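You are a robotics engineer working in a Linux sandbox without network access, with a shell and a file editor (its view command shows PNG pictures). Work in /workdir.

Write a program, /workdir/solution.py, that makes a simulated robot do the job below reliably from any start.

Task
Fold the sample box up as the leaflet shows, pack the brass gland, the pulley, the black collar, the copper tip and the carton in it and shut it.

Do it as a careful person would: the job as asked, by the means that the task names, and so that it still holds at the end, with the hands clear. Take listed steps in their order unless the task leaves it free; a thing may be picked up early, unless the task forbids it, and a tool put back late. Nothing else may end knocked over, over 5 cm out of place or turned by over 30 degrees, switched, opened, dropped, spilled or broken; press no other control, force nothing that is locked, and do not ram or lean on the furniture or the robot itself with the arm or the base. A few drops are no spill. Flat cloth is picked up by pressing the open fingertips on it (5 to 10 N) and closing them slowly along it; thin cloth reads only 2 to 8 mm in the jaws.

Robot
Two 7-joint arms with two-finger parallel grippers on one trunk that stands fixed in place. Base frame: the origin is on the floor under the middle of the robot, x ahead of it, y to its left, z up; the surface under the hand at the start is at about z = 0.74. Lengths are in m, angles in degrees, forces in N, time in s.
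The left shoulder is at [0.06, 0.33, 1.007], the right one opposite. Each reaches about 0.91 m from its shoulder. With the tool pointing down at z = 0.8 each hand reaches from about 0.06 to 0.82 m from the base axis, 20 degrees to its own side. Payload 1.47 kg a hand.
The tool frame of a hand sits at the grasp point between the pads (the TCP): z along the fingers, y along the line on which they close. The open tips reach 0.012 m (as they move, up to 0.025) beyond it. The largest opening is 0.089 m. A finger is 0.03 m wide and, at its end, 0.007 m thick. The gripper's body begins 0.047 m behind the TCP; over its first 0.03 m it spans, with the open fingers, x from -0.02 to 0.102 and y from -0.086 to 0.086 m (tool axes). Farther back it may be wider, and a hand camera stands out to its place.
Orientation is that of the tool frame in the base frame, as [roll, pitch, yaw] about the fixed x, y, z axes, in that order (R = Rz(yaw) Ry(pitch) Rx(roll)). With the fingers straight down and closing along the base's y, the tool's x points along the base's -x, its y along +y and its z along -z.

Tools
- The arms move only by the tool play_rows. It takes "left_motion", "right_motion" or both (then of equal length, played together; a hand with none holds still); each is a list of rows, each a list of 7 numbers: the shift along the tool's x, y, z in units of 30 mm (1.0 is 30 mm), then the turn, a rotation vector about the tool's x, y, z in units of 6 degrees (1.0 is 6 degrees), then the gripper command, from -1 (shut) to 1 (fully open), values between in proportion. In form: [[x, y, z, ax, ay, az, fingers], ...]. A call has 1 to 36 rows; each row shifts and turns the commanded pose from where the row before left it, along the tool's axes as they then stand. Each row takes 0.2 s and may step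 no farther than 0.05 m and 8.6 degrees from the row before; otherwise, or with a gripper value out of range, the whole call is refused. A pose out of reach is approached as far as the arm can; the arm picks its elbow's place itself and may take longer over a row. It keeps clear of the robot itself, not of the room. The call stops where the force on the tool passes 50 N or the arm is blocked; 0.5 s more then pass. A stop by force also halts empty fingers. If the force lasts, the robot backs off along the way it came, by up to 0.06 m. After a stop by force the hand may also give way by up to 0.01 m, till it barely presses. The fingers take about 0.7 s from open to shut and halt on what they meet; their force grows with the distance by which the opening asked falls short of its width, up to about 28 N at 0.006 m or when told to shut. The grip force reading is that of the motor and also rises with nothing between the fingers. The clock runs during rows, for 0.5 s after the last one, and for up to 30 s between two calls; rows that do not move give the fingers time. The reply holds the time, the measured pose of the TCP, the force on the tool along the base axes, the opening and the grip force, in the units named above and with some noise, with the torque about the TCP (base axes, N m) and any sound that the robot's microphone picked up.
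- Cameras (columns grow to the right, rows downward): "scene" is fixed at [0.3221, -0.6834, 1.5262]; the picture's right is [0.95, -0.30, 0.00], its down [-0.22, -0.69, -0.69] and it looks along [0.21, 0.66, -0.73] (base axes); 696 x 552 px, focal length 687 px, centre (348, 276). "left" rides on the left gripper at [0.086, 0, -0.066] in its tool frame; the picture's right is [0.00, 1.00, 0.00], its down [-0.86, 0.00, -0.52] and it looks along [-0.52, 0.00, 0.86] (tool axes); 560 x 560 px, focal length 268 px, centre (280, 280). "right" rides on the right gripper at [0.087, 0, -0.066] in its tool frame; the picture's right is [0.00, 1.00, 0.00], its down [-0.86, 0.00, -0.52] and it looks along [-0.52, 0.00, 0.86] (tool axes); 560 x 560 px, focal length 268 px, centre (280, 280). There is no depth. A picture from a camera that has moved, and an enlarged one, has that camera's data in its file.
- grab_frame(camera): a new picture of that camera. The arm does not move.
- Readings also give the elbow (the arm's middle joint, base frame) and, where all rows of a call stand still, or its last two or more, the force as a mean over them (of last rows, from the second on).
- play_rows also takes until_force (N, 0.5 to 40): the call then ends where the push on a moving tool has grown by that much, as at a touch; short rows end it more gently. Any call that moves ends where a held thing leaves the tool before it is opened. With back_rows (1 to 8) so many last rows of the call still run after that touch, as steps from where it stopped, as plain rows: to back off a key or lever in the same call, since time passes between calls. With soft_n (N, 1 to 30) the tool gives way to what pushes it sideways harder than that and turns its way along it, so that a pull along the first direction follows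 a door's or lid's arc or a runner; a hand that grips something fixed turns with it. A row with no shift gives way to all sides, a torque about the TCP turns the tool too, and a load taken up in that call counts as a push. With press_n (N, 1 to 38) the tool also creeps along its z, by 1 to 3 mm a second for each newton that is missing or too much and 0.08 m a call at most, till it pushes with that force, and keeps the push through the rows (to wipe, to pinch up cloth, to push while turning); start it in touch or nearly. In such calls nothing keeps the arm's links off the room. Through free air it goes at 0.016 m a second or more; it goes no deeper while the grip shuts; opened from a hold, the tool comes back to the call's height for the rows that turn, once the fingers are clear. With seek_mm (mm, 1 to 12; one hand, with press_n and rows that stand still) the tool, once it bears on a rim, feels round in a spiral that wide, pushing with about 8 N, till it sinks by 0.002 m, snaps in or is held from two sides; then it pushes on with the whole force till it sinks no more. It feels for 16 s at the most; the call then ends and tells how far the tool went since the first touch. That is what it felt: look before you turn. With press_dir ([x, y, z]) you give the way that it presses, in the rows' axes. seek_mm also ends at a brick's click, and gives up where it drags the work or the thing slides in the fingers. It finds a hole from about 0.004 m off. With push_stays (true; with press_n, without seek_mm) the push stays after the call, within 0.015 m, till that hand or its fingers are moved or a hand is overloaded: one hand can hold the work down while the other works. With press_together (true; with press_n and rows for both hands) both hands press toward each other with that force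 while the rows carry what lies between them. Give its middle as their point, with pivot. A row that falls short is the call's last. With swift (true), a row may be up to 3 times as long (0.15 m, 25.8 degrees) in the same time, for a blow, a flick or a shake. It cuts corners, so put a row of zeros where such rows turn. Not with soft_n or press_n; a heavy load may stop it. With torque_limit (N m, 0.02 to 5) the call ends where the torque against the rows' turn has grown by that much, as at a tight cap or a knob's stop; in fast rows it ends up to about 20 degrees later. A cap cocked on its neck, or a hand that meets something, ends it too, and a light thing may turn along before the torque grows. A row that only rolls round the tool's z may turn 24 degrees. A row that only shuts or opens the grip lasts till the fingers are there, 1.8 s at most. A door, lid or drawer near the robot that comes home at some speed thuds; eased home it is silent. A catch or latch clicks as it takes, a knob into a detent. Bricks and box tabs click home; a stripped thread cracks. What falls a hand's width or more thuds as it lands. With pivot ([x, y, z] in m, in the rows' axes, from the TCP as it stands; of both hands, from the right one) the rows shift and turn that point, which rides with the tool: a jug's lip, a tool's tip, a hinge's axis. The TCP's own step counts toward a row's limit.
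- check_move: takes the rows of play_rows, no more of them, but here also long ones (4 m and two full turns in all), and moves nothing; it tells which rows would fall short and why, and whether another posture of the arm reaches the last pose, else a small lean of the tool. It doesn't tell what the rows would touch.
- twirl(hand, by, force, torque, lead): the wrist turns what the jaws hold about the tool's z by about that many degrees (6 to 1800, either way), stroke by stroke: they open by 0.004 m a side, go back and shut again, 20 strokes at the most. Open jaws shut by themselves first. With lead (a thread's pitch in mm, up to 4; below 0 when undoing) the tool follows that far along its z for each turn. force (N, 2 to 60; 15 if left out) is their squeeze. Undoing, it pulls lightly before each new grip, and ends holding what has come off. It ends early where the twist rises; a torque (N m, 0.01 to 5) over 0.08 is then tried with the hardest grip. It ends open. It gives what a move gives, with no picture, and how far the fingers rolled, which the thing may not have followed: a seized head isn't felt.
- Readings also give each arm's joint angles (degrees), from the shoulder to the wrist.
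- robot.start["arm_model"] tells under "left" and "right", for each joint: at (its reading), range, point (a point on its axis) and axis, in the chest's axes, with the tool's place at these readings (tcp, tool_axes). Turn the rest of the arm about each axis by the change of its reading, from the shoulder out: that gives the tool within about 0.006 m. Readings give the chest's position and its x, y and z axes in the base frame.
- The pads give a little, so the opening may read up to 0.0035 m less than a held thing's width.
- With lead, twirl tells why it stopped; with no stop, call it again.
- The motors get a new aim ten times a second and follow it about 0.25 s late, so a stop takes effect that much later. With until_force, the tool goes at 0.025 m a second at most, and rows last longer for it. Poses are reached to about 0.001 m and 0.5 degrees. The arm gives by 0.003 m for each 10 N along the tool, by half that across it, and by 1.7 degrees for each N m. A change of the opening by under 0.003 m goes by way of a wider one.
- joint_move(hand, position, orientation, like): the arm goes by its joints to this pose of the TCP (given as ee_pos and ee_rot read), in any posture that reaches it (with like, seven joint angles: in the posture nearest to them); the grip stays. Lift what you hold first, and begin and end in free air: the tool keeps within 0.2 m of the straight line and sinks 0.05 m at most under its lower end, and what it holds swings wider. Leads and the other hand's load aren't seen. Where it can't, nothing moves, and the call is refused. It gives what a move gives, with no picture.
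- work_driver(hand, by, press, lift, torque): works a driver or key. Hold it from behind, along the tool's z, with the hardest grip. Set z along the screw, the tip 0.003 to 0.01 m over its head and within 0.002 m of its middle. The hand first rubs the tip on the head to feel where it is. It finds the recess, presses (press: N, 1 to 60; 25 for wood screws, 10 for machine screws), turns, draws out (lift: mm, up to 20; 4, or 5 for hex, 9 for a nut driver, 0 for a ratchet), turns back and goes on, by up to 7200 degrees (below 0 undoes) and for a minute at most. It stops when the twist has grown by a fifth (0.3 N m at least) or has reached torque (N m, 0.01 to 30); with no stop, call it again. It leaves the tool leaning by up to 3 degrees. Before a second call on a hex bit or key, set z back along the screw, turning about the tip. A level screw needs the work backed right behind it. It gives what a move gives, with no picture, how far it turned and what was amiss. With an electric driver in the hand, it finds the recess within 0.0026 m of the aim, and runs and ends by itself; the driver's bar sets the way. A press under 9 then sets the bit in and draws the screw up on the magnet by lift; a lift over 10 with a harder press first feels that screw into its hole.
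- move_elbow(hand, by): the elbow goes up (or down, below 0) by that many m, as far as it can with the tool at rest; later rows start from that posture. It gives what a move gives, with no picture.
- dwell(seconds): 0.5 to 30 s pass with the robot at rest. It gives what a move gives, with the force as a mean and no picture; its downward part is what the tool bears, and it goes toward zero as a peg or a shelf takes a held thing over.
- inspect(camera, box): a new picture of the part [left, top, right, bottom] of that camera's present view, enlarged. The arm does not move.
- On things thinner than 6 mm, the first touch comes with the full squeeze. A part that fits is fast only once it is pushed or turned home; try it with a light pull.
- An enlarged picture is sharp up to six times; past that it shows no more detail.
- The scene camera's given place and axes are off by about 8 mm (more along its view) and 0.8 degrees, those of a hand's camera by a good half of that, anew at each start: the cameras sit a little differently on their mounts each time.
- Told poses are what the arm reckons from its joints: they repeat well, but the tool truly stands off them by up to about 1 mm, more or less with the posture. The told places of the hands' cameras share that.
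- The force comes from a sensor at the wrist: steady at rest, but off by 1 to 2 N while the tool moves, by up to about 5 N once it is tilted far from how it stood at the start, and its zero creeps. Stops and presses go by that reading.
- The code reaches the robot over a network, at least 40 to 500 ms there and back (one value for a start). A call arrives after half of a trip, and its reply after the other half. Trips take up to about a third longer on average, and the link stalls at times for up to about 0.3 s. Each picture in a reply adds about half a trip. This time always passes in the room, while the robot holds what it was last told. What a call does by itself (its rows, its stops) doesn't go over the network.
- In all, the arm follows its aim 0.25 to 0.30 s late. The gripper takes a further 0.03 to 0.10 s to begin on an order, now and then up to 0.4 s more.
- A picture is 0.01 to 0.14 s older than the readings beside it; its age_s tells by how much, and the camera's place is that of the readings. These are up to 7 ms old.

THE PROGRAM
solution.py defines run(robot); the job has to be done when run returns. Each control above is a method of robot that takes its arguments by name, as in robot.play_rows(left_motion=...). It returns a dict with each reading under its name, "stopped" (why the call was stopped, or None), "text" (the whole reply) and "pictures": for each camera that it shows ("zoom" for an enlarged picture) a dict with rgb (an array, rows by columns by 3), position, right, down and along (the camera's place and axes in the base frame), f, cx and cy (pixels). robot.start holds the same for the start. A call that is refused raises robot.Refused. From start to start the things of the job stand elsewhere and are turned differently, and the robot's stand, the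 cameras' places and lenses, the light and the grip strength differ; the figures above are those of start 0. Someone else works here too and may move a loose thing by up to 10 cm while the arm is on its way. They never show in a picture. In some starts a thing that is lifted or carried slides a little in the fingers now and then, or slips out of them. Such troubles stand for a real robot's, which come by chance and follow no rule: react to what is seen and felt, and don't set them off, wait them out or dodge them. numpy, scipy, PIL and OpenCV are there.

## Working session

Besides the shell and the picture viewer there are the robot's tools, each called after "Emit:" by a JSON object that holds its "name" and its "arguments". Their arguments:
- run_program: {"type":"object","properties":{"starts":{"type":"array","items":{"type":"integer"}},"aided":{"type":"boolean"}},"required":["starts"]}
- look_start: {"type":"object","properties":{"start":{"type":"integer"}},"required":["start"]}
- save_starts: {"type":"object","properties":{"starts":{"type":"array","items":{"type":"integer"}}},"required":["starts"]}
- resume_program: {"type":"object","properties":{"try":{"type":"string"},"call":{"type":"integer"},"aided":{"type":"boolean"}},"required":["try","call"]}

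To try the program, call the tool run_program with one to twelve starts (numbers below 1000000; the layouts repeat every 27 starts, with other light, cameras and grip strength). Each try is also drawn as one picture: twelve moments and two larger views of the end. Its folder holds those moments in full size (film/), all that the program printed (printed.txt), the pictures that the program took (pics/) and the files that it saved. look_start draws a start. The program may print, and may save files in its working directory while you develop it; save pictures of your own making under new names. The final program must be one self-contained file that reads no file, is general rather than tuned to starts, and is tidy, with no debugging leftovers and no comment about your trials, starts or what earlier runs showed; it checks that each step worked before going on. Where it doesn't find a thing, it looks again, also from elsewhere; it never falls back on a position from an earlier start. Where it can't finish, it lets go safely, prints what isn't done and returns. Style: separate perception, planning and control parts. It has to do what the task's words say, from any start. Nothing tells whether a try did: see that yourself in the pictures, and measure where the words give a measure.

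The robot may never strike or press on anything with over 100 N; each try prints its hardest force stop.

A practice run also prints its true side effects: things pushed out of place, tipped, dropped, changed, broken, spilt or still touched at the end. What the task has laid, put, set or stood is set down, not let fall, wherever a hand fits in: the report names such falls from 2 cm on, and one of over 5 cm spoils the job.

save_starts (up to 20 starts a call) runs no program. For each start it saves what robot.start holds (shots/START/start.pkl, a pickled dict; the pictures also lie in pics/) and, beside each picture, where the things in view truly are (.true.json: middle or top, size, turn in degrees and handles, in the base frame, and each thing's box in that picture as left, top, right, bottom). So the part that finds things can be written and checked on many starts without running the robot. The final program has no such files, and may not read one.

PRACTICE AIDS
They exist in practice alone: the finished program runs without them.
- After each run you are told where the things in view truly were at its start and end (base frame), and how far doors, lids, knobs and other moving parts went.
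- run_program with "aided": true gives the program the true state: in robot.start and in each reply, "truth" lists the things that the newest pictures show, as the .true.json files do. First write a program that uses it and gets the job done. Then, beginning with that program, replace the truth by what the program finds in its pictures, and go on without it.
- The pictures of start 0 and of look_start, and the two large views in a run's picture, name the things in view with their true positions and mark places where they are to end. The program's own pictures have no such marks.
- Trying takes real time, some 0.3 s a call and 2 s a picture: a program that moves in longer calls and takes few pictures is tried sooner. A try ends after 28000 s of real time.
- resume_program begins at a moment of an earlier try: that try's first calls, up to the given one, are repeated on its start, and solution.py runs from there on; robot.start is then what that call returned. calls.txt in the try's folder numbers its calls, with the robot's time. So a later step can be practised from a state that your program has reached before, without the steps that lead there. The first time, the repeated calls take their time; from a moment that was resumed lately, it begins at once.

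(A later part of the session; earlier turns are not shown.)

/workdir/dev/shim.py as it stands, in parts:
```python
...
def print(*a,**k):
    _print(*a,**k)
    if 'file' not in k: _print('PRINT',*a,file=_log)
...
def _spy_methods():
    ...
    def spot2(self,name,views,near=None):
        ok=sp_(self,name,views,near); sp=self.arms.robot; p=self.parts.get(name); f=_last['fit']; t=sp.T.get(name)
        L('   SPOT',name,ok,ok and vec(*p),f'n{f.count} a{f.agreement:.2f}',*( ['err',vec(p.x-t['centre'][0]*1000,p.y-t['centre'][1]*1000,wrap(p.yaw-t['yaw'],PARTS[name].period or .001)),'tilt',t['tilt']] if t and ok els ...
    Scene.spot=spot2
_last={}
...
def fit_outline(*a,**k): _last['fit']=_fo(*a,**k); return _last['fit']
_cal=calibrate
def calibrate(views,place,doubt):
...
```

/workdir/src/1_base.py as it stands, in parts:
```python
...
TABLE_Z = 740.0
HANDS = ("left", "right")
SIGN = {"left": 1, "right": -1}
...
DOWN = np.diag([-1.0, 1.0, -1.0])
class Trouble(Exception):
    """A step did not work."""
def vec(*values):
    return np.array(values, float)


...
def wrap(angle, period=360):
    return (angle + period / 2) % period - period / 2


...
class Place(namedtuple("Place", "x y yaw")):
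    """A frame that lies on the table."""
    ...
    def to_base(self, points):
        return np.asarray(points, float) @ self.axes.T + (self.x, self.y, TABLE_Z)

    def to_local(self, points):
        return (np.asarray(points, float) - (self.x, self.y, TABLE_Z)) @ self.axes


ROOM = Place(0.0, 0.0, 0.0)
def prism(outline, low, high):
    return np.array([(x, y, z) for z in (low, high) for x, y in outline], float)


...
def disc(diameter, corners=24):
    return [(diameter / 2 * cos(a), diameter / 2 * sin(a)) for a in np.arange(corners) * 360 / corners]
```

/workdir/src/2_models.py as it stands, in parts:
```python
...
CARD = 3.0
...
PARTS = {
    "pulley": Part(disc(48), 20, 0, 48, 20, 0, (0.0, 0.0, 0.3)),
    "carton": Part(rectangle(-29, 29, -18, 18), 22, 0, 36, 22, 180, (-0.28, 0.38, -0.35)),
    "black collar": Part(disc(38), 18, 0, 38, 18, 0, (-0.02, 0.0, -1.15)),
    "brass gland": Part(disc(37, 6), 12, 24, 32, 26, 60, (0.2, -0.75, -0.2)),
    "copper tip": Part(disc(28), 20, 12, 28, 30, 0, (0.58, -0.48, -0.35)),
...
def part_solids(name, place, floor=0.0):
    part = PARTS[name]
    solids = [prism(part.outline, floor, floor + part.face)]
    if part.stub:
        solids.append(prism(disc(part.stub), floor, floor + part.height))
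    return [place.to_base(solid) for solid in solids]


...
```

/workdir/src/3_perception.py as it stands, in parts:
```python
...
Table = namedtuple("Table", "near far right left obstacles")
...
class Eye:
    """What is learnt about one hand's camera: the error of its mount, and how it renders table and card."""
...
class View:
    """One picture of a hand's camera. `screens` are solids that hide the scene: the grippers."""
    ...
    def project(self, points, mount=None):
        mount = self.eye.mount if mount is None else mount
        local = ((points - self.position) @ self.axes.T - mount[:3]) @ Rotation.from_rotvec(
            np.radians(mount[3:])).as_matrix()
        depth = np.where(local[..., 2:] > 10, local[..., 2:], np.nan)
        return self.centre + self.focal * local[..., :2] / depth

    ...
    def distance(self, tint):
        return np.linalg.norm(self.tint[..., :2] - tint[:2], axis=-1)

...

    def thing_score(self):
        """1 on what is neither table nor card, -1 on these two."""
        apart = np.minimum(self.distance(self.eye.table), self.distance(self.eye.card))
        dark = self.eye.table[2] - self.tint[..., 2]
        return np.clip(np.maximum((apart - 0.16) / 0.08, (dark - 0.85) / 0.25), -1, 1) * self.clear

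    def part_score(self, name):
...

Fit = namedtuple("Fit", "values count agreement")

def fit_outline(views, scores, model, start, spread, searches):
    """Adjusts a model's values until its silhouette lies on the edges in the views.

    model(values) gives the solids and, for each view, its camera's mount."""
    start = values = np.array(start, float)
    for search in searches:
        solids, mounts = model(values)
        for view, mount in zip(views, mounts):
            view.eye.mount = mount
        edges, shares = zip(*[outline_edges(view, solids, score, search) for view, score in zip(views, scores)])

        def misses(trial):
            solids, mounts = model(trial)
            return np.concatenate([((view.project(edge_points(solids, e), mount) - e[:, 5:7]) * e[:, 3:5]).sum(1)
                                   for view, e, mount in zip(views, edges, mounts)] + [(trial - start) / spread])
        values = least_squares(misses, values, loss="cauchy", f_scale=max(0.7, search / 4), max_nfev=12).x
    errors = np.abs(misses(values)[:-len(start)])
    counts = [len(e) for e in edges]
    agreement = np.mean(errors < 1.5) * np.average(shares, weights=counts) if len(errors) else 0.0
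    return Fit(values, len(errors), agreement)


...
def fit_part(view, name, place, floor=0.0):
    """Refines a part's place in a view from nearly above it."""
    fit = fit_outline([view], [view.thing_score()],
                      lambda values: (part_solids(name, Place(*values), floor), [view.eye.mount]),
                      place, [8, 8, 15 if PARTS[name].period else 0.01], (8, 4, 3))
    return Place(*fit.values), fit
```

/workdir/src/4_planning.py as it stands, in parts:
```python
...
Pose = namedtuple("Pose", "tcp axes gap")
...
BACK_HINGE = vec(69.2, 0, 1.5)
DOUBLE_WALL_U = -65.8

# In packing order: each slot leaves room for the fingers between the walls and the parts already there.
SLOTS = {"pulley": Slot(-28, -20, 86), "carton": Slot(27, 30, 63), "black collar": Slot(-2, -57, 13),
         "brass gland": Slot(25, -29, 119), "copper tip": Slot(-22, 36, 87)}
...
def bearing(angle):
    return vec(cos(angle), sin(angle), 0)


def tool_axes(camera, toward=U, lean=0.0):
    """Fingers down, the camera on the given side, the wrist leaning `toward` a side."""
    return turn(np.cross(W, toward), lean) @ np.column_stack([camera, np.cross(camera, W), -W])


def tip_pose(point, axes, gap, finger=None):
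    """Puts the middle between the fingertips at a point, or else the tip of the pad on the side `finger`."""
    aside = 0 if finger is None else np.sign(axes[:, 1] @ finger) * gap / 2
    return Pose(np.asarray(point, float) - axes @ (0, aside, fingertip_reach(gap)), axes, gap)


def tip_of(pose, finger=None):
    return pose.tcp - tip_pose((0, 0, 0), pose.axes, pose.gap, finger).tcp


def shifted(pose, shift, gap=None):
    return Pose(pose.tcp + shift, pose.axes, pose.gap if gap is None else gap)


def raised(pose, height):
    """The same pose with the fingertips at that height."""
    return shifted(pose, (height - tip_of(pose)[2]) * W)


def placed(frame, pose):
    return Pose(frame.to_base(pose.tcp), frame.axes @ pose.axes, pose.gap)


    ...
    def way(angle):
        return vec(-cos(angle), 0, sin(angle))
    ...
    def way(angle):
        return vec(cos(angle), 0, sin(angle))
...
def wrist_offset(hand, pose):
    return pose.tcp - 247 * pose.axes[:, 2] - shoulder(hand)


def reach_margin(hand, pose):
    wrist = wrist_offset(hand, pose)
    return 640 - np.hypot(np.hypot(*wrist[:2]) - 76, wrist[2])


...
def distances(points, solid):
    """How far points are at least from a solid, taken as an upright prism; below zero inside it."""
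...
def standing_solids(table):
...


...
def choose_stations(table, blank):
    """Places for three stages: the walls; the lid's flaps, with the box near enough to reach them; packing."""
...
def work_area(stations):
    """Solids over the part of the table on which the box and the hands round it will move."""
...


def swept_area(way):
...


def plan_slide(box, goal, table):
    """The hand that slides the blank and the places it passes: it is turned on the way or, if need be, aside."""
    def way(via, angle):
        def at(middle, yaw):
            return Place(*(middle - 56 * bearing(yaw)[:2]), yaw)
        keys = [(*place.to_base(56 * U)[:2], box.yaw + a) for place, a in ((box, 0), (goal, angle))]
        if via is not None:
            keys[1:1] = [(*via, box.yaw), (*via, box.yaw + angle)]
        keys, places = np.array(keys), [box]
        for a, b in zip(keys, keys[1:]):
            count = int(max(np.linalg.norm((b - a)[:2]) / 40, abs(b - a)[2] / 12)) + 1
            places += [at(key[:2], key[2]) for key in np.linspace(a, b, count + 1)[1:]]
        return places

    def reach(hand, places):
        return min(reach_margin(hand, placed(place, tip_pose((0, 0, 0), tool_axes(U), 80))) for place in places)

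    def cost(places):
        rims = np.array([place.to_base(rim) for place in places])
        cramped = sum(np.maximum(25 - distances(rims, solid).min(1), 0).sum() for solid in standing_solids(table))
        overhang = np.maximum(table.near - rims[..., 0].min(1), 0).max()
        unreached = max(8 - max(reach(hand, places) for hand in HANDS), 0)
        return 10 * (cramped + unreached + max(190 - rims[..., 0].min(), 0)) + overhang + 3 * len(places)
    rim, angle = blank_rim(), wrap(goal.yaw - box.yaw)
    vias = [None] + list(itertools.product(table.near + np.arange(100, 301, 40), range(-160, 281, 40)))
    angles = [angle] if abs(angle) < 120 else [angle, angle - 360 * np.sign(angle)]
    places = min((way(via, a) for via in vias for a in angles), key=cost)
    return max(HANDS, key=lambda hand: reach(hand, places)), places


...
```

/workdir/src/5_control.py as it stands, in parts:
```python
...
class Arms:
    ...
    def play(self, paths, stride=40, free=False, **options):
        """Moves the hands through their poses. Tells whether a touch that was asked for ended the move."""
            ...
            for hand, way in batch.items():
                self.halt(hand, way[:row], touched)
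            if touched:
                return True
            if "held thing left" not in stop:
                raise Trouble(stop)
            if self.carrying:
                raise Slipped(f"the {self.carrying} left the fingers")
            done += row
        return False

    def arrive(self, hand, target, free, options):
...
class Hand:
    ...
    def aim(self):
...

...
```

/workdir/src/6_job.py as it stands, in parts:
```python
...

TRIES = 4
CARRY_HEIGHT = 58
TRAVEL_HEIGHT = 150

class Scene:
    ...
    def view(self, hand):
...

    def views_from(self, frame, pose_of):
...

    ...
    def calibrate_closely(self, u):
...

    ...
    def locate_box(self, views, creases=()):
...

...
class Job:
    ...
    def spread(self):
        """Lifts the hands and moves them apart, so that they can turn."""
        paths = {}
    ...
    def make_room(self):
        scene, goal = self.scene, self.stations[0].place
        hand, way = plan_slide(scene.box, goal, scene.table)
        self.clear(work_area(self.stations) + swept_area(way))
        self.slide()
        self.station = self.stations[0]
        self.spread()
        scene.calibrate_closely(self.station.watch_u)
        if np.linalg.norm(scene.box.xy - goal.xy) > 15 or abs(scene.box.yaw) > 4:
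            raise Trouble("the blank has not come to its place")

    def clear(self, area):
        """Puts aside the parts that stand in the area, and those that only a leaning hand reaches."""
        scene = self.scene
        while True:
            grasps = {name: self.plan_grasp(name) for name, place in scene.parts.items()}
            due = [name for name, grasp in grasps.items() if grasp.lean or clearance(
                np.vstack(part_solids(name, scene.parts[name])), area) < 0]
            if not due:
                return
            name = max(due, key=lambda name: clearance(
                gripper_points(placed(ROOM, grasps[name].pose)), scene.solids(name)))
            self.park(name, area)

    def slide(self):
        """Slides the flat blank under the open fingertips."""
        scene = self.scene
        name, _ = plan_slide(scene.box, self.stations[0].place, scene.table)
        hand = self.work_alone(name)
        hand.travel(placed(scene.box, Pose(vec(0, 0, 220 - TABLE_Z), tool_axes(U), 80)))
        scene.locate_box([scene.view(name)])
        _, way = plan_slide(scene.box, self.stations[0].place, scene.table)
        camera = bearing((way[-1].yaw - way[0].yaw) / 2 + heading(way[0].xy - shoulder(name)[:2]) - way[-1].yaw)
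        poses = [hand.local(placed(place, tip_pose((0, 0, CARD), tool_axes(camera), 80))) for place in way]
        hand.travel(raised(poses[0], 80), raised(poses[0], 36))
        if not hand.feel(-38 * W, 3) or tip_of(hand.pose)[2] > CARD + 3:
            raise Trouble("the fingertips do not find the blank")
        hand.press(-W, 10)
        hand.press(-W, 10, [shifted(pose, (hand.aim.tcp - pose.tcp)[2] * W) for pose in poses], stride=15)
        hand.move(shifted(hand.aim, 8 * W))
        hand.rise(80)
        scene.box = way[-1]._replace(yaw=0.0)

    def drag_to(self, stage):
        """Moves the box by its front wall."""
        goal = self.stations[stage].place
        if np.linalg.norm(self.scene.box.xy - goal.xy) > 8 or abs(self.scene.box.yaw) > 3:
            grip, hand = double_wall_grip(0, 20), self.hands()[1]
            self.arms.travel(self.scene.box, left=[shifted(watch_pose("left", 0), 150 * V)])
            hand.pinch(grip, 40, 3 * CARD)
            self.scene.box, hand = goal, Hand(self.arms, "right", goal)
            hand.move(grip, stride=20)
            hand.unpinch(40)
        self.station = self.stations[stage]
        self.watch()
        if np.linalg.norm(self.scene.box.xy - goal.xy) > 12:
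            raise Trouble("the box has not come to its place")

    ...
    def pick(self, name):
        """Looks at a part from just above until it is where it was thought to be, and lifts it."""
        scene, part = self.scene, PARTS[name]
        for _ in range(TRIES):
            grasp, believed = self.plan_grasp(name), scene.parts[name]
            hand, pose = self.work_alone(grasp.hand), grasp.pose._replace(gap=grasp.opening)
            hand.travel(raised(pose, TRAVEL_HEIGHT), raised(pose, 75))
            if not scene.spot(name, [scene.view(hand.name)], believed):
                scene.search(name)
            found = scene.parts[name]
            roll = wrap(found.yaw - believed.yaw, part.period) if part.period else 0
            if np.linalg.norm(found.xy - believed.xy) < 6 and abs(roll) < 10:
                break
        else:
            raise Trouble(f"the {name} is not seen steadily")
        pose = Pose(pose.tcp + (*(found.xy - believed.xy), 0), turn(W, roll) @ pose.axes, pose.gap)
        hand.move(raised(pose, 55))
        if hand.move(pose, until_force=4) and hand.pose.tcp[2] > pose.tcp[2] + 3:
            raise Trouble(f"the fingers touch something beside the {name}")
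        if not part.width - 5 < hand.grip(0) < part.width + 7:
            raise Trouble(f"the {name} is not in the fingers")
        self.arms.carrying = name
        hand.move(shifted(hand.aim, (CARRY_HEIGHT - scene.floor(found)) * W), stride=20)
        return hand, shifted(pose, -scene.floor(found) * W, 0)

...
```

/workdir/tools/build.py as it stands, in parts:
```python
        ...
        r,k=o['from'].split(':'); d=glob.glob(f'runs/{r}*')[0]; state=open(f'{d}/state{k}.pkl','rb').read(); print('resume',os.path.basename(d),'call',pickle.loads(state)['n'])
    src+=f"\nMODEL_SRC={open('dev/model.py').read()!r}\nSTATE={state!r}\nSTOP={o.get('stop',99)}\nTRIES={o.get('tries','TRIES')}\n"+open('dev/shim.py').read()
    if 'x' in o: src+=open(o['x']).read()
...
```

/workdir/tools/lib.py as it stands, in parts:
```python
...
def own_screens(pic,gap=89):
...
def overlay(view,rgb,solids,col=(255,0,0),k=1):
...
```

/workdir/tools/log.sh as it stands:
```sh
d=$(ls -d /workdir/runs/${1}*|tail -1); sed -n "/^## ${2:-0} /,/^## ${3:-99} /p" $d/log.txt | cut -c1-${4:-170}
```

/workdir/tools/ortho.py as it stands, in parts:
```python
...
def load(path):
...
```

```bash
cd /workdir && ls runs/046*/pics | head -40 && cat runs/046*/pics/*14*.json | head -30; cat tools/m.py; python3 - <<'E'
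import json,glob
for f in glob.glob('/workdir/shots/11/pics/*.true.json')[:1]:
    for t in json.load(open(f))['things']:
        if not t['name'].startswith('sample'): print(t)
E
```

```text
000_left.json
000_left.png
000_right.json
000_right.png
000_scene.json
000_scene.png
004_left.json
004_left.png
005_right.json
005_right.png
008_left.json
008_left.png
009_right.json
009_right.png
011_left.json
011_left.png
012_right.json
012_right.png
018_left.json
018_left.png
033_left.json
033_left.png
045_left.json
045_left.png
046_right.json
046_right.png
049_left.json
049_left.png
050_right.json
050_right.png
056_left.json
056_left.png
057_right.json
057_right.png
from PIL import Image
import sys
out=sys.argv[1]; n=int(sys.argv[2]); sc=float(sys.argv[3])
ims=[Image.open(f).convert('RGB') for f in sys.argv[4:]]
ims=[i.resize((int(i.width*sc),int(i.height*sc)),Image.LANCZOS) for i in ims]
w=max(i.width for i in ims);h=max(i.height for i in ims)
M=Image.new('RGB',(w*n,h*((len(ims)+n-1)//n)))
for k,i in enumerate(ims): M.paste(i,(w*(k%n),h*(k//n)))
M.save(out)
{'name': 'brass gland', 'centre': [0.526, 0.219, 0.753], 'size': [0.037, 0.032, 0.026], 'yaw': -54.0, 'tilt': 0, 'foot_top_z': [0.74, 0.766], 'box': [282, 205, 300, 224]}
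{'name': 'pulley', 'centre': [0.592, 0.441, 0.75], 'size': [0.048, 0.048, 0.02], 'yaw': -177.0, 'tilt': 0, 'foot_top_z': [0.74, 0.76], 'box': [299, 142, 310, 161]}
{'name': 'black collar', 'centre': [0.609, 0.279, 0.749], 'size': [0.038, 0.038, 0.018], 'yaw': 46.0, 'tilt': 0, 'foot_top_z': [0.74, 0.758], 'box': [314, 183, 332, 200]}
{'name': 'copper tip', 'centre': [0.416, -0.266, 0.755], 'size': [0.028, 0.028, 0.03], 'yaw': 46.0, 'tilt': 0, 'foot_top_z': [0.74, 0.77], 'box': [274, 418, 294, 442]}
{'name': 'carton', 'centre': [0.558, -0.275, 0.751], 'size': [0.058, 0.036, 0.022], 'yaw': 36.0, 'tilt': 0, 'foot_top_z': [0.74, 0.762], 'box': [358, 389, 400, 435]}cat: 'runs/046*/pics/*14*.json': No such file or directory
```

```bash
cd /workdir && cat runs/046*/pics/018_left.json | tr -d '\n ' | cut -c1-600; cat > /tmp/g1.py <<'E'
exec(open('/workdir/tools/lib.py').read())
from PIL import Image
d=glob.glob('/workdir/runs/046*')[0]
st=pickle.load(open(d+'/state1.pkl','rb'))
j=json.load(open(d+'/pics/018_left.json')); print(j.keys())
rgb=np.array(Image.open(d+'/pics/018_left.png').convert('RGB'))
E
python3 /tmp/g1.py
```

```text
{"position":[0.6113,0.2095,0.9032],"right":[-0.1091,-0.994,-0.0038],"down":[-0.8521,0.0915,0.5155],"along":[-0.512,0.0596,-0.8569],"f":268.2,"cx":280.0,"cy":280.0,"age_s":0.021}
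dict_keys(['position', 'right', 'down', 'along', 'f', 'cx', 'cy', 'age_s'])
```

```bash
cd /workdir && cat >> /tmp/g1.py <<'E'
j['rgb']=rgb; eye=Eye(); vars(eye).update(st['eyes']['left'])
v=View(j,eye,own_screens(j,57))
k=5
im=overlay(v,rgb,part_solids('brass gland',Place(526,219,6)),(255,0,0),k)
c=(v.project(vec(526,219,750))*k).astype(int); r=260
a=im[c[1]-r:c[1]+r,c[0]-r:c[0]+r]
raw=cv2.resize(rgb,None,fx=k,fy=k,interpolation=cv2.INTER_CUBIC)[c[1]-r:c[1]+r,c[0]-r:c[0]+r]
s=cv2.resize(v.thing_score(),None,fx=k,fy=k)[c[1]-r:c[1]+r,c[0]-r:c[0]+r]
s=np.dstack([((s+1)*127).astype(np.uint8)]*3)
Image.fromarray(np.hstack([raw,a,s])).save('/tmp/g1.png')
E
python3 /tmp/g1.py
```

```text
dict_keys(['position', 'right', 'down', 'along', 'f', 'cx', 'cy', 'age_s'])
```

View /tmp/g1.png

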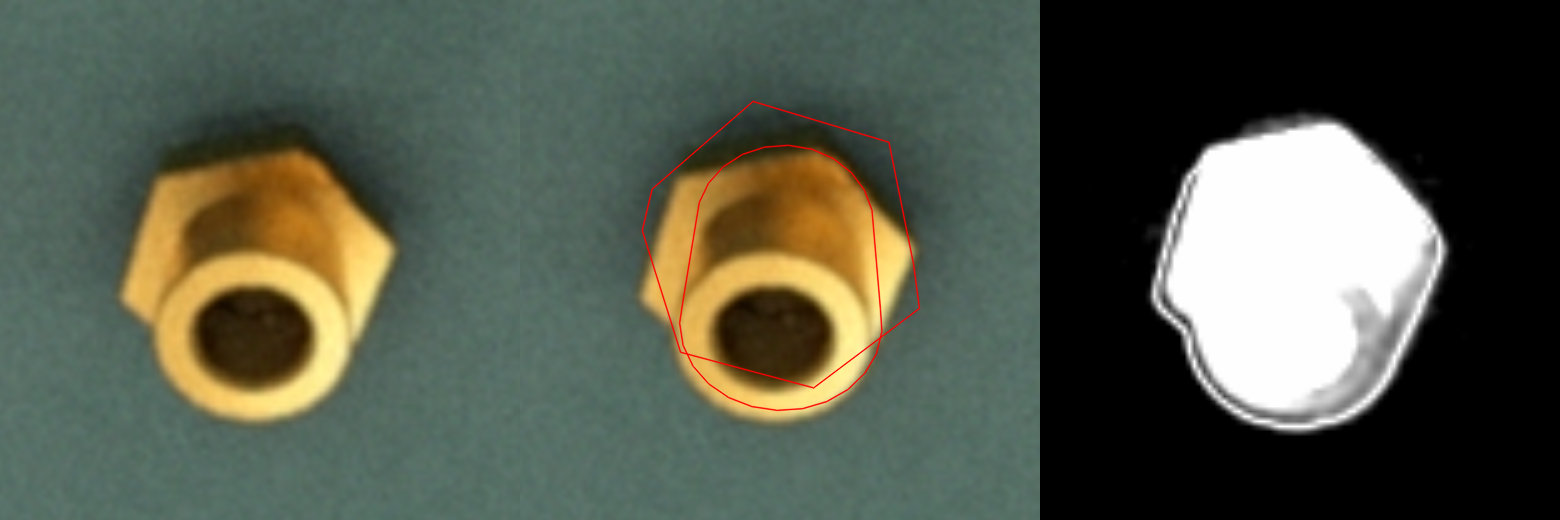

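```bash
cd /workdir && python3 - <<'E'
import re
def sub(f,a,b):
    s=open(f).read(); assert s.count(a)==1,(f,a,s.count(a)); open(f,'w').write(s.replace(a,b))
sub('src/3_perception.py','''    def thing_score(self):
        """1 on what is neither table nor card, -1 on these two."""
        apart = np.minimum(self.distance(self.eye.table), self.distance(self.eye.card))
        dark = self.eye.table[2] - self.tint[..., 2]
        return np.clip(np.maximum((apart - 0.16) / 0.08, (dark - 0.85) / 0.25), -1, 1) * self.clear
''','''    def thing_score(self, ground):
        """-1 on what has the ground's tint, 1 on anything else."""
        dark = ground[2] - self.tint[..., 2]
        return np.clip(np.maximum((self.distance(ground) - 0.18) / 0.1, (dark - 0.85) / 0.25), -1, 1) * self.clear
''')
sub('src/3_perception.py','''    fit = fit_outline([view], [view.thing_score()],
                      lambda values: (part_solids(name, Place(*values), floor), [view.eye.mount]),
                      place, [8, 8, 15 if PARTS[name].period else 0.01], (8, 4, 3))
    return Place(*fit.values), fit
''','''    score, period = view.thing_score(view.eye.card if floor else view.eye.table), PARTS[name].period
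    fits = [fit_outline([view], [score], lambda values: (part_solids(name, Place(*values), floor), [view.eye.mount]),
                        place._replace(yaw=place.yaw + turned), [8, 8, 15 if period else 0.01], (8, 4, 3))
            for turned in ((0, -20, 20) if period else (0,))]
    fit = max(fits, key=lambda fit: fit.agreement - 0.2 * fit.error)
    return Place(*fit.values), fit
''')
sub('src/3_perception.py','Fit = namedtuple("Fit", "values count agreement")','Fit = namedtuple("Fit", "values count agreement error")')
sub('src/3_perception.py','''    agreement = np.mean(errors < 1.5) * np.average(shares, weights=counts) if len(errors) else 0.0
    return Fit(values, len(errors), agreement)''','''    if not len(errors):
        return Fit(values, 0, 0.0, np.inf)
    return Fit(values, len(errors), np.mean(errors < 1.5) * np.average(shares, weights=counts), errors.mean())''')
sub('src/5_control.py','''            done += row
        return False
''','''            return self.play({hand: way[done + row - 1:] for hand, way in ways.items()}, stride, free, **options)
        return False
''')
sub('dev/shim.py',"wrap(p.yaw-t['yaw'],PARTS","wrap(p.yaw-t['yaw']-30*('gland' in name),PARTS")
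sub('dev/shim.py',"_cal=calibrate","_fp=fit_part\ndef fit_part(*a,**k): r=_fp(*a,**k); _last['fit']=r[1]; return r\n_cal=calibrate")
E
cat >> /tmp/g1.py <<'E'
p,f=fit_part(v,'brass gland',Place(526.4,219.7,-6)); print(p,f)
im=overlay(v,rgb,part_solids('brass gland',p),(255,0,0),k)
E
sed -i 's/v.thing_score()/v.thing_score(eye.table)/' /tmp/g1.py
cat >> /tmp/g1.py <<'E'
Image.fromarray(np.hstack([im[c[1]-r:c[1]+r,c[0]-r:c[0]+r],s])).resize((700,350)).save('/tmp/g1.png')
E
python3 /tmp/g1.py
```

```text
dict_keys(['position', 'right', 'down', 'along', 'f', 'cx', 'cy', 'age_s'])
Place(x=np.float64(523.3517455006374), y=np.float64(219.88748128167583), yaw=np.float64(-25.85161727855992)) Fit(values=array([523.4, 219.9, -25.9]), count=44, agreement=np.float64(0.7727272727272727), error=np.float64(0.8590171455287987))
```

View /tmp/g1.png

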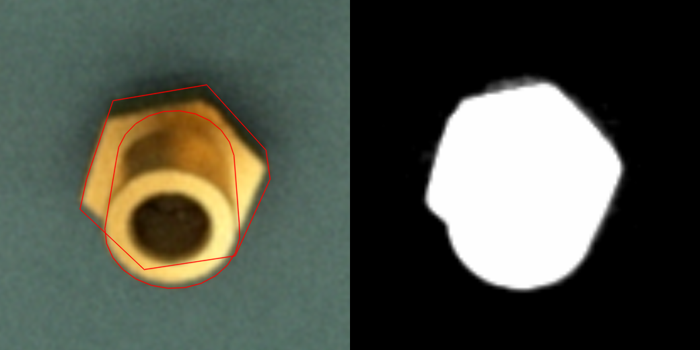

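```bash
cd /workdir && cat >> /tmp/g1.py <<'E'
eye.mount=np.array([4.12, -1.84, 1.32, -0.19, 0.16, 0.06])
p,f=fit_part(v,'brass gland',Place(526.4,219.7,-6)); print(f)
def model(x): 
    P=Place(*x[:3]); return [P.to_base(prism(disc(x[3],6),0,x[4])),P.to_base(prism(disc(x[5]),0,26))],[eye.mount]
f=fit_outline([v],[v.thing_score(eye.table)],model,[*p,37,10,24],[8,8,15,3,5,3],(6,4,3,3)); print(f)
E
python3 /tmp/g1.py
```

```text
dict_keys(['position', 'right', 'down', 'along', 'f', 'cx', 'cy', 'age_s'])
Place(x=np.float64(523.3517455006374), y=np.float64(219.88748128167583), yaw=np.float64(-25.85161727855992)) Fit(values=array([523.4, 219.9, -25.9]), count=44, agreement=np.float64(0.7727272727272727), error=np.float64(0.8590171455287987))
Fit(values=array([525.4, 219.2, -25.8]), count=43, agreement=np.float64(0.7674418604651163), error=np.float64(0.8795389827863384))
Fit(values=array([525.4, 219.7, -25.9,  38.8,  11.2,  24.7]), count=47, agreement=np.float64(1.0), error=np.float64(0.3873917911475306))
```

```bash
cd /workdir && python3 tools/build.py tries=1
```

```text
(no output)
```

Emit:
{"name": "run_program", "arguments": {"starts": [11], "aided": true}}

```text
start 11: the program ran to its end; ended at 42 s after 20 calls; force stops 0; side effects: none; picture: runs/047_start11/film.png
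truly, at the start (base frame, m): sample box middle [0.503, 0.021, 0.741], turned -101.0 degrees; brass gland middle [0.526, 0.219, 0.753], turned -54.0 degrees; sample box inside top [0.505, 0.021, 0.743], turned -101.0 degrees; pulley middle [0.592, 0.441, 0.75], turned -177.0 degrees; black collar middle [0.609, 0.279, 0.749], turned 46.0 degrees; copper tip middle [0.416, -0.266, 0.755], turned 46.0 degrees; carton middle [0.558, -0.275, 0.751], turned 36.0 degrees; sample box right side middle [0.483, -0.086, 0.741], turned to 0.0 degrees (shut 90.0, open 0.0); sample box right front ear middle [0.39, -0.069, 0.741], turned to -0.0 degrees (shut 90.0, open 0.0); sample box right back ear middle [0.572, -0.103, 0.741], turned to 0.0 degrees (shut 90.0, open 0.0); sample box left front ear middle [0.43, 0.146, 0.741], turned to -0.0 degrees (shut 90.0, open 0.0); sample box left side middle [0.523, 0.128, 0.741], turned to 0.0 degrees (shut 90.0, open 0.0); sample box front wall middle [0.413, 0.038, 0.741], turned to -0.0 degrees (shut 90.0, open 0.0); sample box wall top middle [0.387, 0.043, 0.741], turned to -0.0 degrees (shut 90.0, open 0.0); sample box inner wall middle [0.362, 0.047, 0.741], turned to 0.0 degrees (shut 90.0, open 0.0); sample box back wall middle [0.593, 0.004, 0.741], turned to -0.0 degrees (shut 90.0, open 0.0)
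truly, at the end (base frame, m): sample box middle [0.503, 0.021, 0.741], turned -101.0 degrees; brass gland middle [0.526, 0.219, 0.753], turned -54.0 degrees; sample box inside top [0.505, 0.021, 0.743], turned -101.0 degrees; pulley middle [0.592, 0.441, 0.75], turned -177.0 degrees; black collar middle [0.609, 0.279, 0.749], turned 46.0 degrees; copper tip middle [0.416, -0.266, 0.755], turned 46.0 degrees; carton middle [0.558, -0.275, 0.751], turned 36.0 degrees; sample box left front ear middle [0.43, 0.146, 0.741], turned to -0.0 degrees (shut 90.0, open 0.0); sample box right front ear middle [0.39, -0.069, 0.741], turned to -0.0 degrees (shut 90.0, open 0.0); sample box left side middle [0.523, 0.128, 0.741], turned to 0.0 degrees (shut 90.0, open 0.0); sample box inner wall middle [0.362, 0.047, 0.741], turned to 0.0 degrees (shut 90.0, open 0.0); sample box right side middle [0.483, -0.086, 0.741], turned to 0.0 degrees (shut 90.0, open 0.0); sample box wall top middle [0.387, 0.043, 0.741], turned to -0.0 degrees (shut 90.0, open 0.0); sample box front wall middle [0.413, 0.038, 0.741], turned to -0.0 degrees (shut 90.0, open 0.0); sample box right back ear middle [0.572, -0.103, 0.741], turned to 0.0 degrees (shut 90.0, open 0.0); sample box left back ear middle [0.613, 0.111, 0.741], turned to 0.0 degrees (shut 90.0, open 0.0)
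truly, parts that move: sample box right side turns from 90 (shut) to 0 (open) degrees: 0 at the start, 0 to 0 on the way, 0 at the end; sample box right front ear turns from 90 (shut) to 0 (open) degrees: -0 at the start, -0 to -0 on the way, -0 at the end; sample box right back ear turns from 90 (shut) to 0 (open) degrees: 0 at the start, 0 to 0 on the way, 0 at the end; sample box left front ear turns from 90 (shut) to 0 (open) degrees: -0 at the start, -0 to -0 on the way, -0 at the end; sample box left side turns from 90 (shut) to 0 (open) degrees: 0 at the start, 0 to 0 on the way, 0 at the end; sample box front wall turns from 90 (shut) to 0 (open) degrees: -0 at the start, -0 to -0 on the way, -0 at the end; sample box wall top turns from 90 (shut) to 0 (open) degrees: -0 at the start, -0 to -0 on the way, -0 at the end; sample box inner wall turns from 90 (shut) to 0 (open) degrees: 0 at the start, 0 to 0 on the way, 0 at the end
make room to fold: the brass gland is not seen steadily
FAILED at 1 make room to fold
```

```bash
cd /workdir && cat > tools/sub.py <<'E'
def sub(f,a,b):
    import glob
    f=glob.glob(f'/workdir/src/{f}_*')[0] if len(f)==1 else '/workdir/'+f
    s=open(f).read(); assert s.count(a)==1,(f,a,s.count(a)); open(f,'w').write(s.replace(a,b))
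E
python3 - <<'E'
exec(open('/workdir/tools/sub.py').read())
sub('6','''TRIES = 4
''','''TRIES = 4
LOOKS = 4
''')
sub('6','''        scene, part = self.scene, PARTS[name]
        for _ in range(TRIES):''','''        scene, part = self.scene, PARTS[name]
        for _ in range(LOOKS):''')
E
grep SPOT runs/047*/log.txt; python3 tools/build.py tries=1
```

```text
   SPOT pulley True [590.6 440.8   0. ] n39 a1.00 err [-1.4 -0.2  0. ] tilt 0
   SPOT carton True [ 558.  -275.4   36.3] n32 a1.00 err [ 0.  -0.4  0.3] tilt 0
   SPOT black collar True [607.1 278.   -0. ] n26 a0.69 err [-1.9 -1.  -0. ] tilt 0
   SPOT brass gland True [527.  219.8  23.7] n20 a0.60 err [  1.    0.8 -12.3] tilt 0
   SPOT copper tip True [ 415.8 -264.4   -0. ] n26 a0.65 err [-0.2  1.6 -0. ] tilt 0
   SPOT brass gland True [524.6 221.5  34.5] n43 a0.72 err [-1.4  2.5 -1.5] tilt 0
```

Emit:
{"name": "run_program", "arguments": {"starts": [11], "aided": true}}

```text
start 11: the program ran to its end; ended at 90 s after 50 calls; force stops 0; side effects: none; picture: runs/048_start11/film.png
truly, at the start (base frame, m): sample box middle [0.503, 0.021, 0.741], turned -101.0 degrees; brass gland middle [0.526, 0.219, 0.753], turned -54.0 degrees; sample box inside top [0.505, 0.021, 0.743], turned -101.0 degrees; pulley middle [0.592, 0.441, 0.75], turned -177.0 degrees; black collar middle [0.609, 0.279, 0.749], turned 46.0 degrees; copper tip middle [0.416, -0.266, 0.755], turned 46.0 degrees; carton middle [0.558, -0.275, 0.751], turned 36.0 degrees; sample box right side middle [0.483, -0.086, 0.741], turned to 0.0 degrees (shut 90.0, open 0.0); sample box right front ear middle [0.39, -0.069, 0.741], turned to -0.0 degrees (shut 90.0, open 0.0); sample box right back ear middle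 [0.572, -0.103, 0.741], turned to 0.0 degrees (shut 90.0, open 0.0); sample box left front ear middle [0.43, 0.146, 0.741], turned to -0.0 degrees (shut 90.0, open 0.0); sample box left side middle [0.523, 0.128, 0.741], turned to 0.0 degrees (shut 90.0, open 0.0); sample box front wall middle [0.413, 0.038, 0.741], turned to -0.0 degrees (shut 90.0, open 0.0); sample box wall top middle [0.387, 0.043, 0.741], turned to -0.0 degrees (shut 90.0, open 0.0); sample box inner wall middle [0.362, 0.047, 0.741], turned to 0.0 degrees (shut 90.0, open 0.0); sample box back wall middle [0.593, 0.004, 0.741], turned to -0.0 degrees (shut 90.0, open 0.0)
truly, at the end (base frame, m): sample box middle [0.472, 0.02, 0.741], turned -96.0 degrees; brass gland middle [0.513, 0.253, 0.753], turned -54.0 degrees; sample box inside top [0.474, 0.02, 0.743], turned -96.0 degrees; pulley middle [0.592, 0.441, 0.75], turned -177.0 degrees; black collar middle [0.609, 0.279, 0.749], turned 46.0 degrees; copper tip middle [0.416, -0.266, 0.755], turned 46.0 degrees; carton middle [0.558, -0.275, 0.751], turned 36.0 degrees; sample box left front ear middle [0.389, 0.138, 0.742], turned to 0.0 degrees (shut 90.0, open 0.0); sample box left side middle [0.483, 0.129, 0.742], turned to 0.1 degrees (shut 90.0, open 0.0); sample box right front ear middle [0.367, -0.079, 0.742], turned to 0.0 degrees (shut 90.0, open 0.0); sample box right side middle [0.461, -0.089, 0.742], turned to 0.3 degrees (shut 90.0, open 0.0); sample box inner wall middle [0.329, 0.034, 0.742], turned to -0.0 degrees (shut 90.0, open 0.0); sample box wall top middle [0.355, 0.032, 0.742], turned to 0.0 degrees (shut 90.0, open 0.0); sample box front wall middle [0.381, 0.029, 0.742], turned to 0.0 degrees (shut 90.0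, open 0.0); sample box left back ear middle [0.573, 0.12, 0.742], turned to 0.2 degrees (shut 90.0, open 0.0); sample box right back ear middle [0.552, -0.097, 0.742], turned to 0.3 degrees (shut 90.0, open 0.0)
truly, parts that move: sample box right side turns from 90 (shut) to 0 (open) degrees: 0 at the start, 0 to 0.3 on the way, 0.3 at the end; sample box right front ear turns from 90 (shut) to 0 (open) degrees: -0 at the start, -0 to -0 on the way, 0 at the end; sample box right back ear turns from 90 (shut) to 0 (open) degrees: 0 at the start, 0 to 0.3 on the way, 0.3 at the end; sample box left front ear turns from 90 (shut) to 0 (open) degrees: -0 at the start, -0 to -0 on the way, 0 at the end; sample box left side turns from 90 (shut) to 0 (open) degrees: 0 at the start, 0 to 0.1 on the way, 0.1 at the end; sample box front wall turns from 90 (shut) to 0 (open) degrees: -0 at the start, -0 to 0.1 on the way, 0 at the end; sample box wall top turns from 90 (shut) to 0 (open) degrees: -0 at the start, -0 to -0 on the way, 0 at the end; sample box inner wall turns from 90 (shut) to 0 (open) degrees: 0 at the start, 0 to 0 on the way, -0 at the end
make room to fold: the blank has not come to its place
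FAILED at 1 make room to fold
```

```bash
cd /workdir && sh tools/log.sh 048 1 99 200 | sed -n 14,26p
```

```text
23 49s L(510,254,100)g43.2    box(1,-1;-0.3)  
24 51s L(510,254,150)g43.2    box(1,-1;-0.3)  
25 53s L(502,22,204)g79.9    box(1,-1;-0.2)  
   FIT True n213 a0.98 [501.4  21.9 -10.7] {}  box(2,-1;-0.1)
27 56s L(502,23,34)g79.9    box(2,-1;-0.1)  
28 58s L(503,23,3)g79.9 touch   box(2,-1;-0.1)  
29 60s L(503,22,3)g81.4 F(-2,1,9)  P10  box(2,-2;-0.2)  
30 62s L(465,18,3)g81.7 F(4,-0,10)  P10  box(-28,-7;4.9)  
31 63s L(461,19,3)g79.9 LEFT-TOOL   box(-29,-7;4.9)  
32 64s L(461,21,4)g79.9    box(-29,-7;4.9)  
33 65s L(460,21,80)g79.9    box(-29,-7;4.9)  
34 67s L(1,130,135)g79.9 R(-130,-350,179)g61.9    box(12,0;-5.8)  
35 70s L(30,150,127)g87.8 R(30,-149,127)g87.8    box(12,0;-5.8)  
```

```bash
cd /workdir && cat /tmp/t5.py; python3 - <<'E'
exec(open('/workdir/tools/sub.py').read())
sub('4','''    wrist = wrist_offset(hand, pose)
    return 640 - np.hypot(np.hypot(*wrist[:2]) - 76, wrist[2])''','''    x, y, z = wrist_offset(hand, pose).T
    return 640 - np.hypot(np.hypot(x, y) - 76, z)''')
sub('4','''def plan_slide(box, goal, table):
    """The hand that slides the blank and the places it passes: it is turned on the way or, if need be, aside."""
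''','''def press_pairs(place, table):
    """Which of the PRESS_POINTS the left hand (rows) and the right hand (columns) can press at the same time."""
    points = place.to_base(PRESS_POINTS)
    free = points[:, 0] > max(table.near + 15, 240)
    for solid in standing_solids(table):
        free &= distances(points + 45 * U, solid) > 85
    left, right = (free & (reach_margin(hand, tip_pose(points + 80 * W, DOWN, 0)) > 5) for hand in HANDS)
    apart = points[:, None] - points
    return left[:, None] & right & (apart[..., 1] > 110) & (np.linalg.norm(apart, axis=-1) > 200)


def plan_stroke(way, table):
    """The poses through which both hands, pressing on the blank, take it as far along its way as they can."""
    lasting = np.cumprod([press_pairs(place, table) for place in way], axis=0).sum(0)
    way = way[:lasting.max()]
    if len(way) < 2:
        raise Trouble("the hands do not reach the blank together")
    middle = way[len(way) // 2]
    y = middle.to_base(PRESS_POINTS)[:, 1]
    pair = np.unravel_index(np.argmax(1000 * lasting + y[:, None] - y), lasting.shape)
    return {hand: [placed(place, tip_pose(PRESS_POINTS[k], tool_axes(bearing(-middle.yaw)), 0)) for place in way]
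            for hand, k in zip(HANDS, pair)}


def plan_slide(box, goal, table):
    """The places that the blank passes: it is turned on the way or, if need be, aside."""
''')
sub('4','''    def reach(hand, places):
        return min(reach_margin(hand, placed(place, tip_pose((0, 0, 0), tool_axes(U), 80))) for place in places)

''','')
sub('4','''        unreached = max(8 - max(reach(hand, places) for hand in HANDS), 0)
        return 10 * (cramped + unreached + max(190 - rims[..., 0].min(), 0)) + overhang + 3 * len(places)''',
'''        unreached = sum(not (a & b).any() for a, b in itertools.pairwise(press_pairs(p, table) for p in places))
        return 10 * (cramped + 50 * unreached + max(190 - rims[..., 0].min(), 0)) + overhang + 3 * len(places)''')
sub('4','''    places = min((way(via, a) for via in vias for a in angles), key=cost)
    return max(HANDS, key=lambda hand: reach(hand, places)), places''','''    return min((way(via, a) for via in vias for a in angles), key=cost)''')
sub('4','''DOUBLE_WALL_U = -65.8
''','''DOUBLE_WALL_U = -65.8
PRESS_POINTS = np.array([(u, s * v, CARD) for s in (1, -1)
                         for u, v in ((-140, 50), (-86, 108), (0, 108), (84, 108), (190, 60))])
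''')
s=open('/workdir/src/6_job.py').read()
a=s.index('    def slide(self):'); b=s.index('    def drag_to(')
s=s[:a]+'''    def slide(self, goal):
        """Slides the flat blank to its place, stroke by stroke, under the shut fingertips of both hands."""
        scene, hands = self.scene, self.hands(ROOM)
        for _ in range(STROKES):
            self.spread()
            x, y, _ = np.clip(scene.box.to_base(56 * U), (380, -120, 0), (540, 120, 0))
            scene.locate_box(scene.views_from(
                ROOM, lambda hand: Pose(vec(x, y + 130 * SIGN[hand], 230), tool_axes(U), 88)))
            if np.linalg.norm(scene.box.xy - goal.xy) < 8 and abs(scene.box.yaw) < 2.5:
                return
            way = plan_slide(scene.box, goal, scene.table)
            stroke = plan_stroke(way, scene.table)
            self.arms.play({name: [raised(poses[0], TABLE_Z + h) for h in (80, 38)] for name, poses in stroke.items()},
                           45, True)
            if self.arms.play({name: [shifted(poses[0], 3 * W)] for name, poses in stroke.items()}, until_force=4):
                raise Trouble("something lies on the blank")
            pressing = dict(press_n=8, press_dir=[0, 0, 1])
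            self.arms.play({name: [self.arms.aim[name]] * 7 for name in HANDS}, **pressing)
            self.arms.play({name: [raised(pose, tip_of(self.arms.aim[name])[2]) for pose in poses]
                            for name, poses in stroke.items()}, 14, **pressing)
            self.arms.play({name: [shifted(self.arms.aim[name], 15 * W)] for name in HANDS})
            scene.box = way[len(stroke["left"]) - 1]
        raise Trouble("the blank does not follow the fingers")

'''+s[b:]
s=s.replace("scene, hands = self.scene, self.hands(ROOM)\n        for _ in range(STROKES)","scene = self.scene\n        for _ in range(STROKES)")
open('/workdir/src/6_job.py','w').write(s)
sub('6','''        hand, way = plan_slide(scene.box, goal, scene.table)
        self.clear(work_area(self.stations) + swept_area(way))
        self.slide()
        self.station = self.stations[0]
        self.spread()
        scene.calibrate_closely(self.station.watch_u)
        if np.linalg.norm(scene.box.xy - goal.xy) > 15 or abs(scene.box.yaw) > 4:
            raise Trouble("the blank has not come to its place")
''','''        self.clear(work_area(self.stations) + swept_area(plan_slide(scene.box, goal, scene.table)))
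        self.slide(goal)
        scene.calibrate_closely(self.stations[0].watch_u)
        self.station = self.stations[0]
''')
sub('6','LOOKS = 4\n','LOOKS = 4\nSTROKES = 8\n')
E
cat > /tmp/t6.py <<'E'
exec(open('/workdir/tools/lib.py').read())
st=pickle.load(open(glob.glob('/workdir/runs/048*')[0]+'/state1.pkl','rb'))
def test(box,table):
    t=time.time(); goal=choose_stations(table,box)[0].place
    print(vec(*box),'->',vec(*goal))
    for k in range(6):
        way=plan_slide(box,goal,table); s=plan_stroke(way,table); n=len(s['left']); box=way[n-1]
        print('  ',n,len(way),vec(*box),[box.to_local(tip_of(s[h][-1]))[:2] for h in HANDS],'%.1fs'%(time.time()-t))
        if n==len(way): break
T=Table(*st['table']); test(Place(*st['box']),T)
test(Place(610,-140,51),T); test(Place(410,140,-26),T); test(Place(500,0,180),T)
E
python3 /tmp/t6.py
```

```text
exec(open('/workdir/tools/lib.py').read())
for f in sys.argv[1:]:
    S=pickle.load(open(f,'rb')); eyes={h:Eye() for h in HANDS}
    pics=[o['pictures'][o['hand']] for o in S]
    views=[View(p,eyes[o['hand']],own_screens(p)) for o,p in zip(S,pics)]
    for h in HANDS: eyes[h].learn_colours([v for v in views if v.eye is eyes[h]])
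    sc=Scene(None); sc.box,fit=calibrate(views,search_box(views,{}),4); sc.table=tab=find_table(views,sc.box)
    for n in PARTS: sc.spot(n,views)
    t=time.time(); st=choose_stations(tab,sc.box); t1=time.time(); h,way=plan_slide(sc.box,st[0].place,tab); t2=time.time()
    print(f[5:17],vec(*sc.box),'near',tab.near,[(o.min(0),o.max(0)) for o in tab.obstacles],[tuple(map(float,s.place[:2])) for s in st],'%.1f %.1f'%(t1-t,t2-t1)); print('  ',h,len(way),[vec(*p) for p in way[::max(1,len(way)//4)]])
    area=work_area(st)+swept_area(way)
    for n,p in sc.parts.items():
        t=time.time(); g=plan_grasp(n,p,0,sc.solids(n)); c=clearance(np.vstack(part_solids(n,p)),area)
        spot=parking_spot(g.hand,p.xy,tab,area,[s for m,q in sc.parts.items() if m!=n for s in part_solids(m,q)]) if c<0 or g.lean else None
        print('  ',n,vec(*p),g.hand,g.opening,g.lean,'cam %.0f'%lean_and_heading(g.pose.axes)[1],'room %.0f'%clearance(gripper_points(placed(ROOM,g.pose._replace(gap=g.opening))),sc.solids(n)),'area %.0f'%c,spot,'%.1fs'%(time.time()-t))
        if spot is not None: sc.parts[n]=Place(*spot,p.yaw)
[501.8  21.9 349.3] -> [460.  20.   0.]
   3 3 [460.  20. 360.] [array([-86., 108.]), array([  84., -108.])] 0.5s
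[ 610. -140.   51.] -> [460.   0.   0.]
   12 12 [460.   0.   0.] [array([ 84., 108.]), array([-140.,  -50.])] 0.5s
[410. 140. -26.] -> [460. 100.   0.]
   4 4 [460. 100.   0.] [array([-86., 108.]), array([  84., -108.])] 0.4s
[500.   0. 180.] -> [460.   0.   0.]
   12 17 [462.4 -46.6  56.2] [array([190., -60.]), array([-86., 108.])] 0.8s
   6 6 [460.   0.   0.] [array([ 84., 108.]), array([ -86., -108.])] 1.0s
```

```bash
cd /workdir && python3 tools/build.py tries=1
```

```text
(no output)
```

Emit:
{"name": "run_program", "arguments": {"starts": [11], "aided": true}}

```text
start 11: the program ran to its end; ended at 154 s after 94 calls; force stops 0; side effects: none; picture: runs/049_start11/film.png
truly, at the start (base frame, m): sample box middle [0.503, 0.021, 0.741], turned -101.0 degrees; brass gland middle [0.526, 0.219, 0.753], turned -54.0 degrees; sample box inside top [0.505, 0.021, 0.743], turned -101.0 degrees; pulley middle [0.592, 0.441, 0.75], turned -177.0 degrees; black collar middle [0.609, 0.279, 0.749], turned 46.0 degrees; copper tip middle [0.416, -0.266, 0.755], turned 46.0 degrees; carton middle [0.558, -0.275, 0.751], turned 36.0 degrees; sample box right side middle [0.483, -0.086, 0.741], turned to 0.0 degrees (shut 90.0, open 0.0); sample box right front ear middle [0.39, -0.069, 0.741], turned to -0.0 degrees (shut 90.0, open 0.0); sample box right back ear middle [0.572, -0.103, 0.741], turned to 0.0 degrees (shut 90.0, open 0.0); sample box left front ear middle [0.43, 0.146, 0.741], turned to -0.0 degrees (shut 90.0, open 0.0); sample box left side middle [0.523, 0.128, 0.741], turned to 0.0 degrees (shut 90.0, open 0.0); sample box front wall middle [0.413, 0.038, 0.741], turned to -0.0 degrees (shut 90.0, open 0.0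); sample box wall top middle [0.387, 0.043, 0.741], turned to -0.0 degrees (shut 90.0, open 0.0); sample box inner wall middle [0.362, 0.047, 0.741], turned to 0.0 degrees (shut 90.0, open 0.0); sample box back wall middle [0.593, 0.004, 0.741], turned to -0.0 degrees (shut 90.0, open 0.0)
truly, at the end (base frame, m): sample box middle [0.471, 0.018, 0.741], turned -91.0 degrees; brass gland middle [0.512, 0.253, 0.753], turned -55.0 degrees; sample box inside top [0.473, 0.018, 0.743], turned -91.0 degrees; pulley middle [0.592, 0.441, 0.75], turned -177.0 degrees; black collar middle [0.609, 0.279, 0.749], turned 46.0 degrees; copper tip middle [0.416, -0.266, 0.755], turned 46.0 degrees; carton middle [0.558, -0.275, 0.751], turned 36.0 degrees; sample box left front ear middle [0.38, 0.117, 0.762], turned to -8.0 degrees (shut 90.0, open 0.0); sample box right front ear middle [0.374, -0.088, 0.742], turned to 0.0 degrees (shut 90.0, open 0.0); sample box left side middle [0.474, 0.111, 0.763], turned to 74.9 degrees (shut 90.0, open 0.0); sample box right side middle [0.469, -0.091, 0.742], turned to 0.1 degrees (shut 90.0, open 0.0); sample box inner wall middle [0.328, 0.022, 0.742], turned to -0.0 degrees (shut 90.0, open 0.0); sample box left back ear middle [0.565, 0.112, 0.762], turned to -8.1 degrees (shut 90.0, open 0.0); sample box wall top middle [0.354, 0.022, 0.742], turned to -0.0 degrees (shut 90.0, open 0.0); sample box front wall middle [0.38, 0.021, 0.742], turned to 0.1 degrees (shut 90.0, open 0.0); sample box right back ear middle [0.56, -0.093, 0.742], turned to 0.1 degrees (shut 90.0, open 0.0)
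truly, parts that move: sample box right side turns from 90 (shut) to 0 (open) degrees: 0 at the start, 0 to 0.1 on the way, 0.1 at the end; sample box right front ear turns from 90 (shut) to 0 (open) degrees: -0 at the start, -0 to 0.1 on the way, 0 at the end; sample box right back ear turns from 90 (shut) to 0 (open) degrees: 0 at the start, 0 to 0.1 on the way, 0.1 at the end; sample box left front ear turns from 90 (shut) to 0 (open) degrees: -0 at the start, -22.8 to -0 on the way, -8 at the end; sample box left side turns from 90 (shut) to 0 (open) degrees: 0 at the start, 0 to 145.2 on the way, 74.9 at the end; sample box front wall turns from 90 (shut) to 0 (open) degrees: -0 at the start, -0 to 0.1 on the way, 0.1 at the end; sample box wall top turns from 90 (shut) to 0 (open) degrees: -0 at the start, -0 to -0 on the way, -0 at the end; sample box inner wall turns from 90 (shut) to 0 (open) degrees: 0 at the start, 0 to 0 on the way, -0 at the end
fold the left side up: the left side stands at 59 degrees only
FAILED at 2 fold the left side up
```

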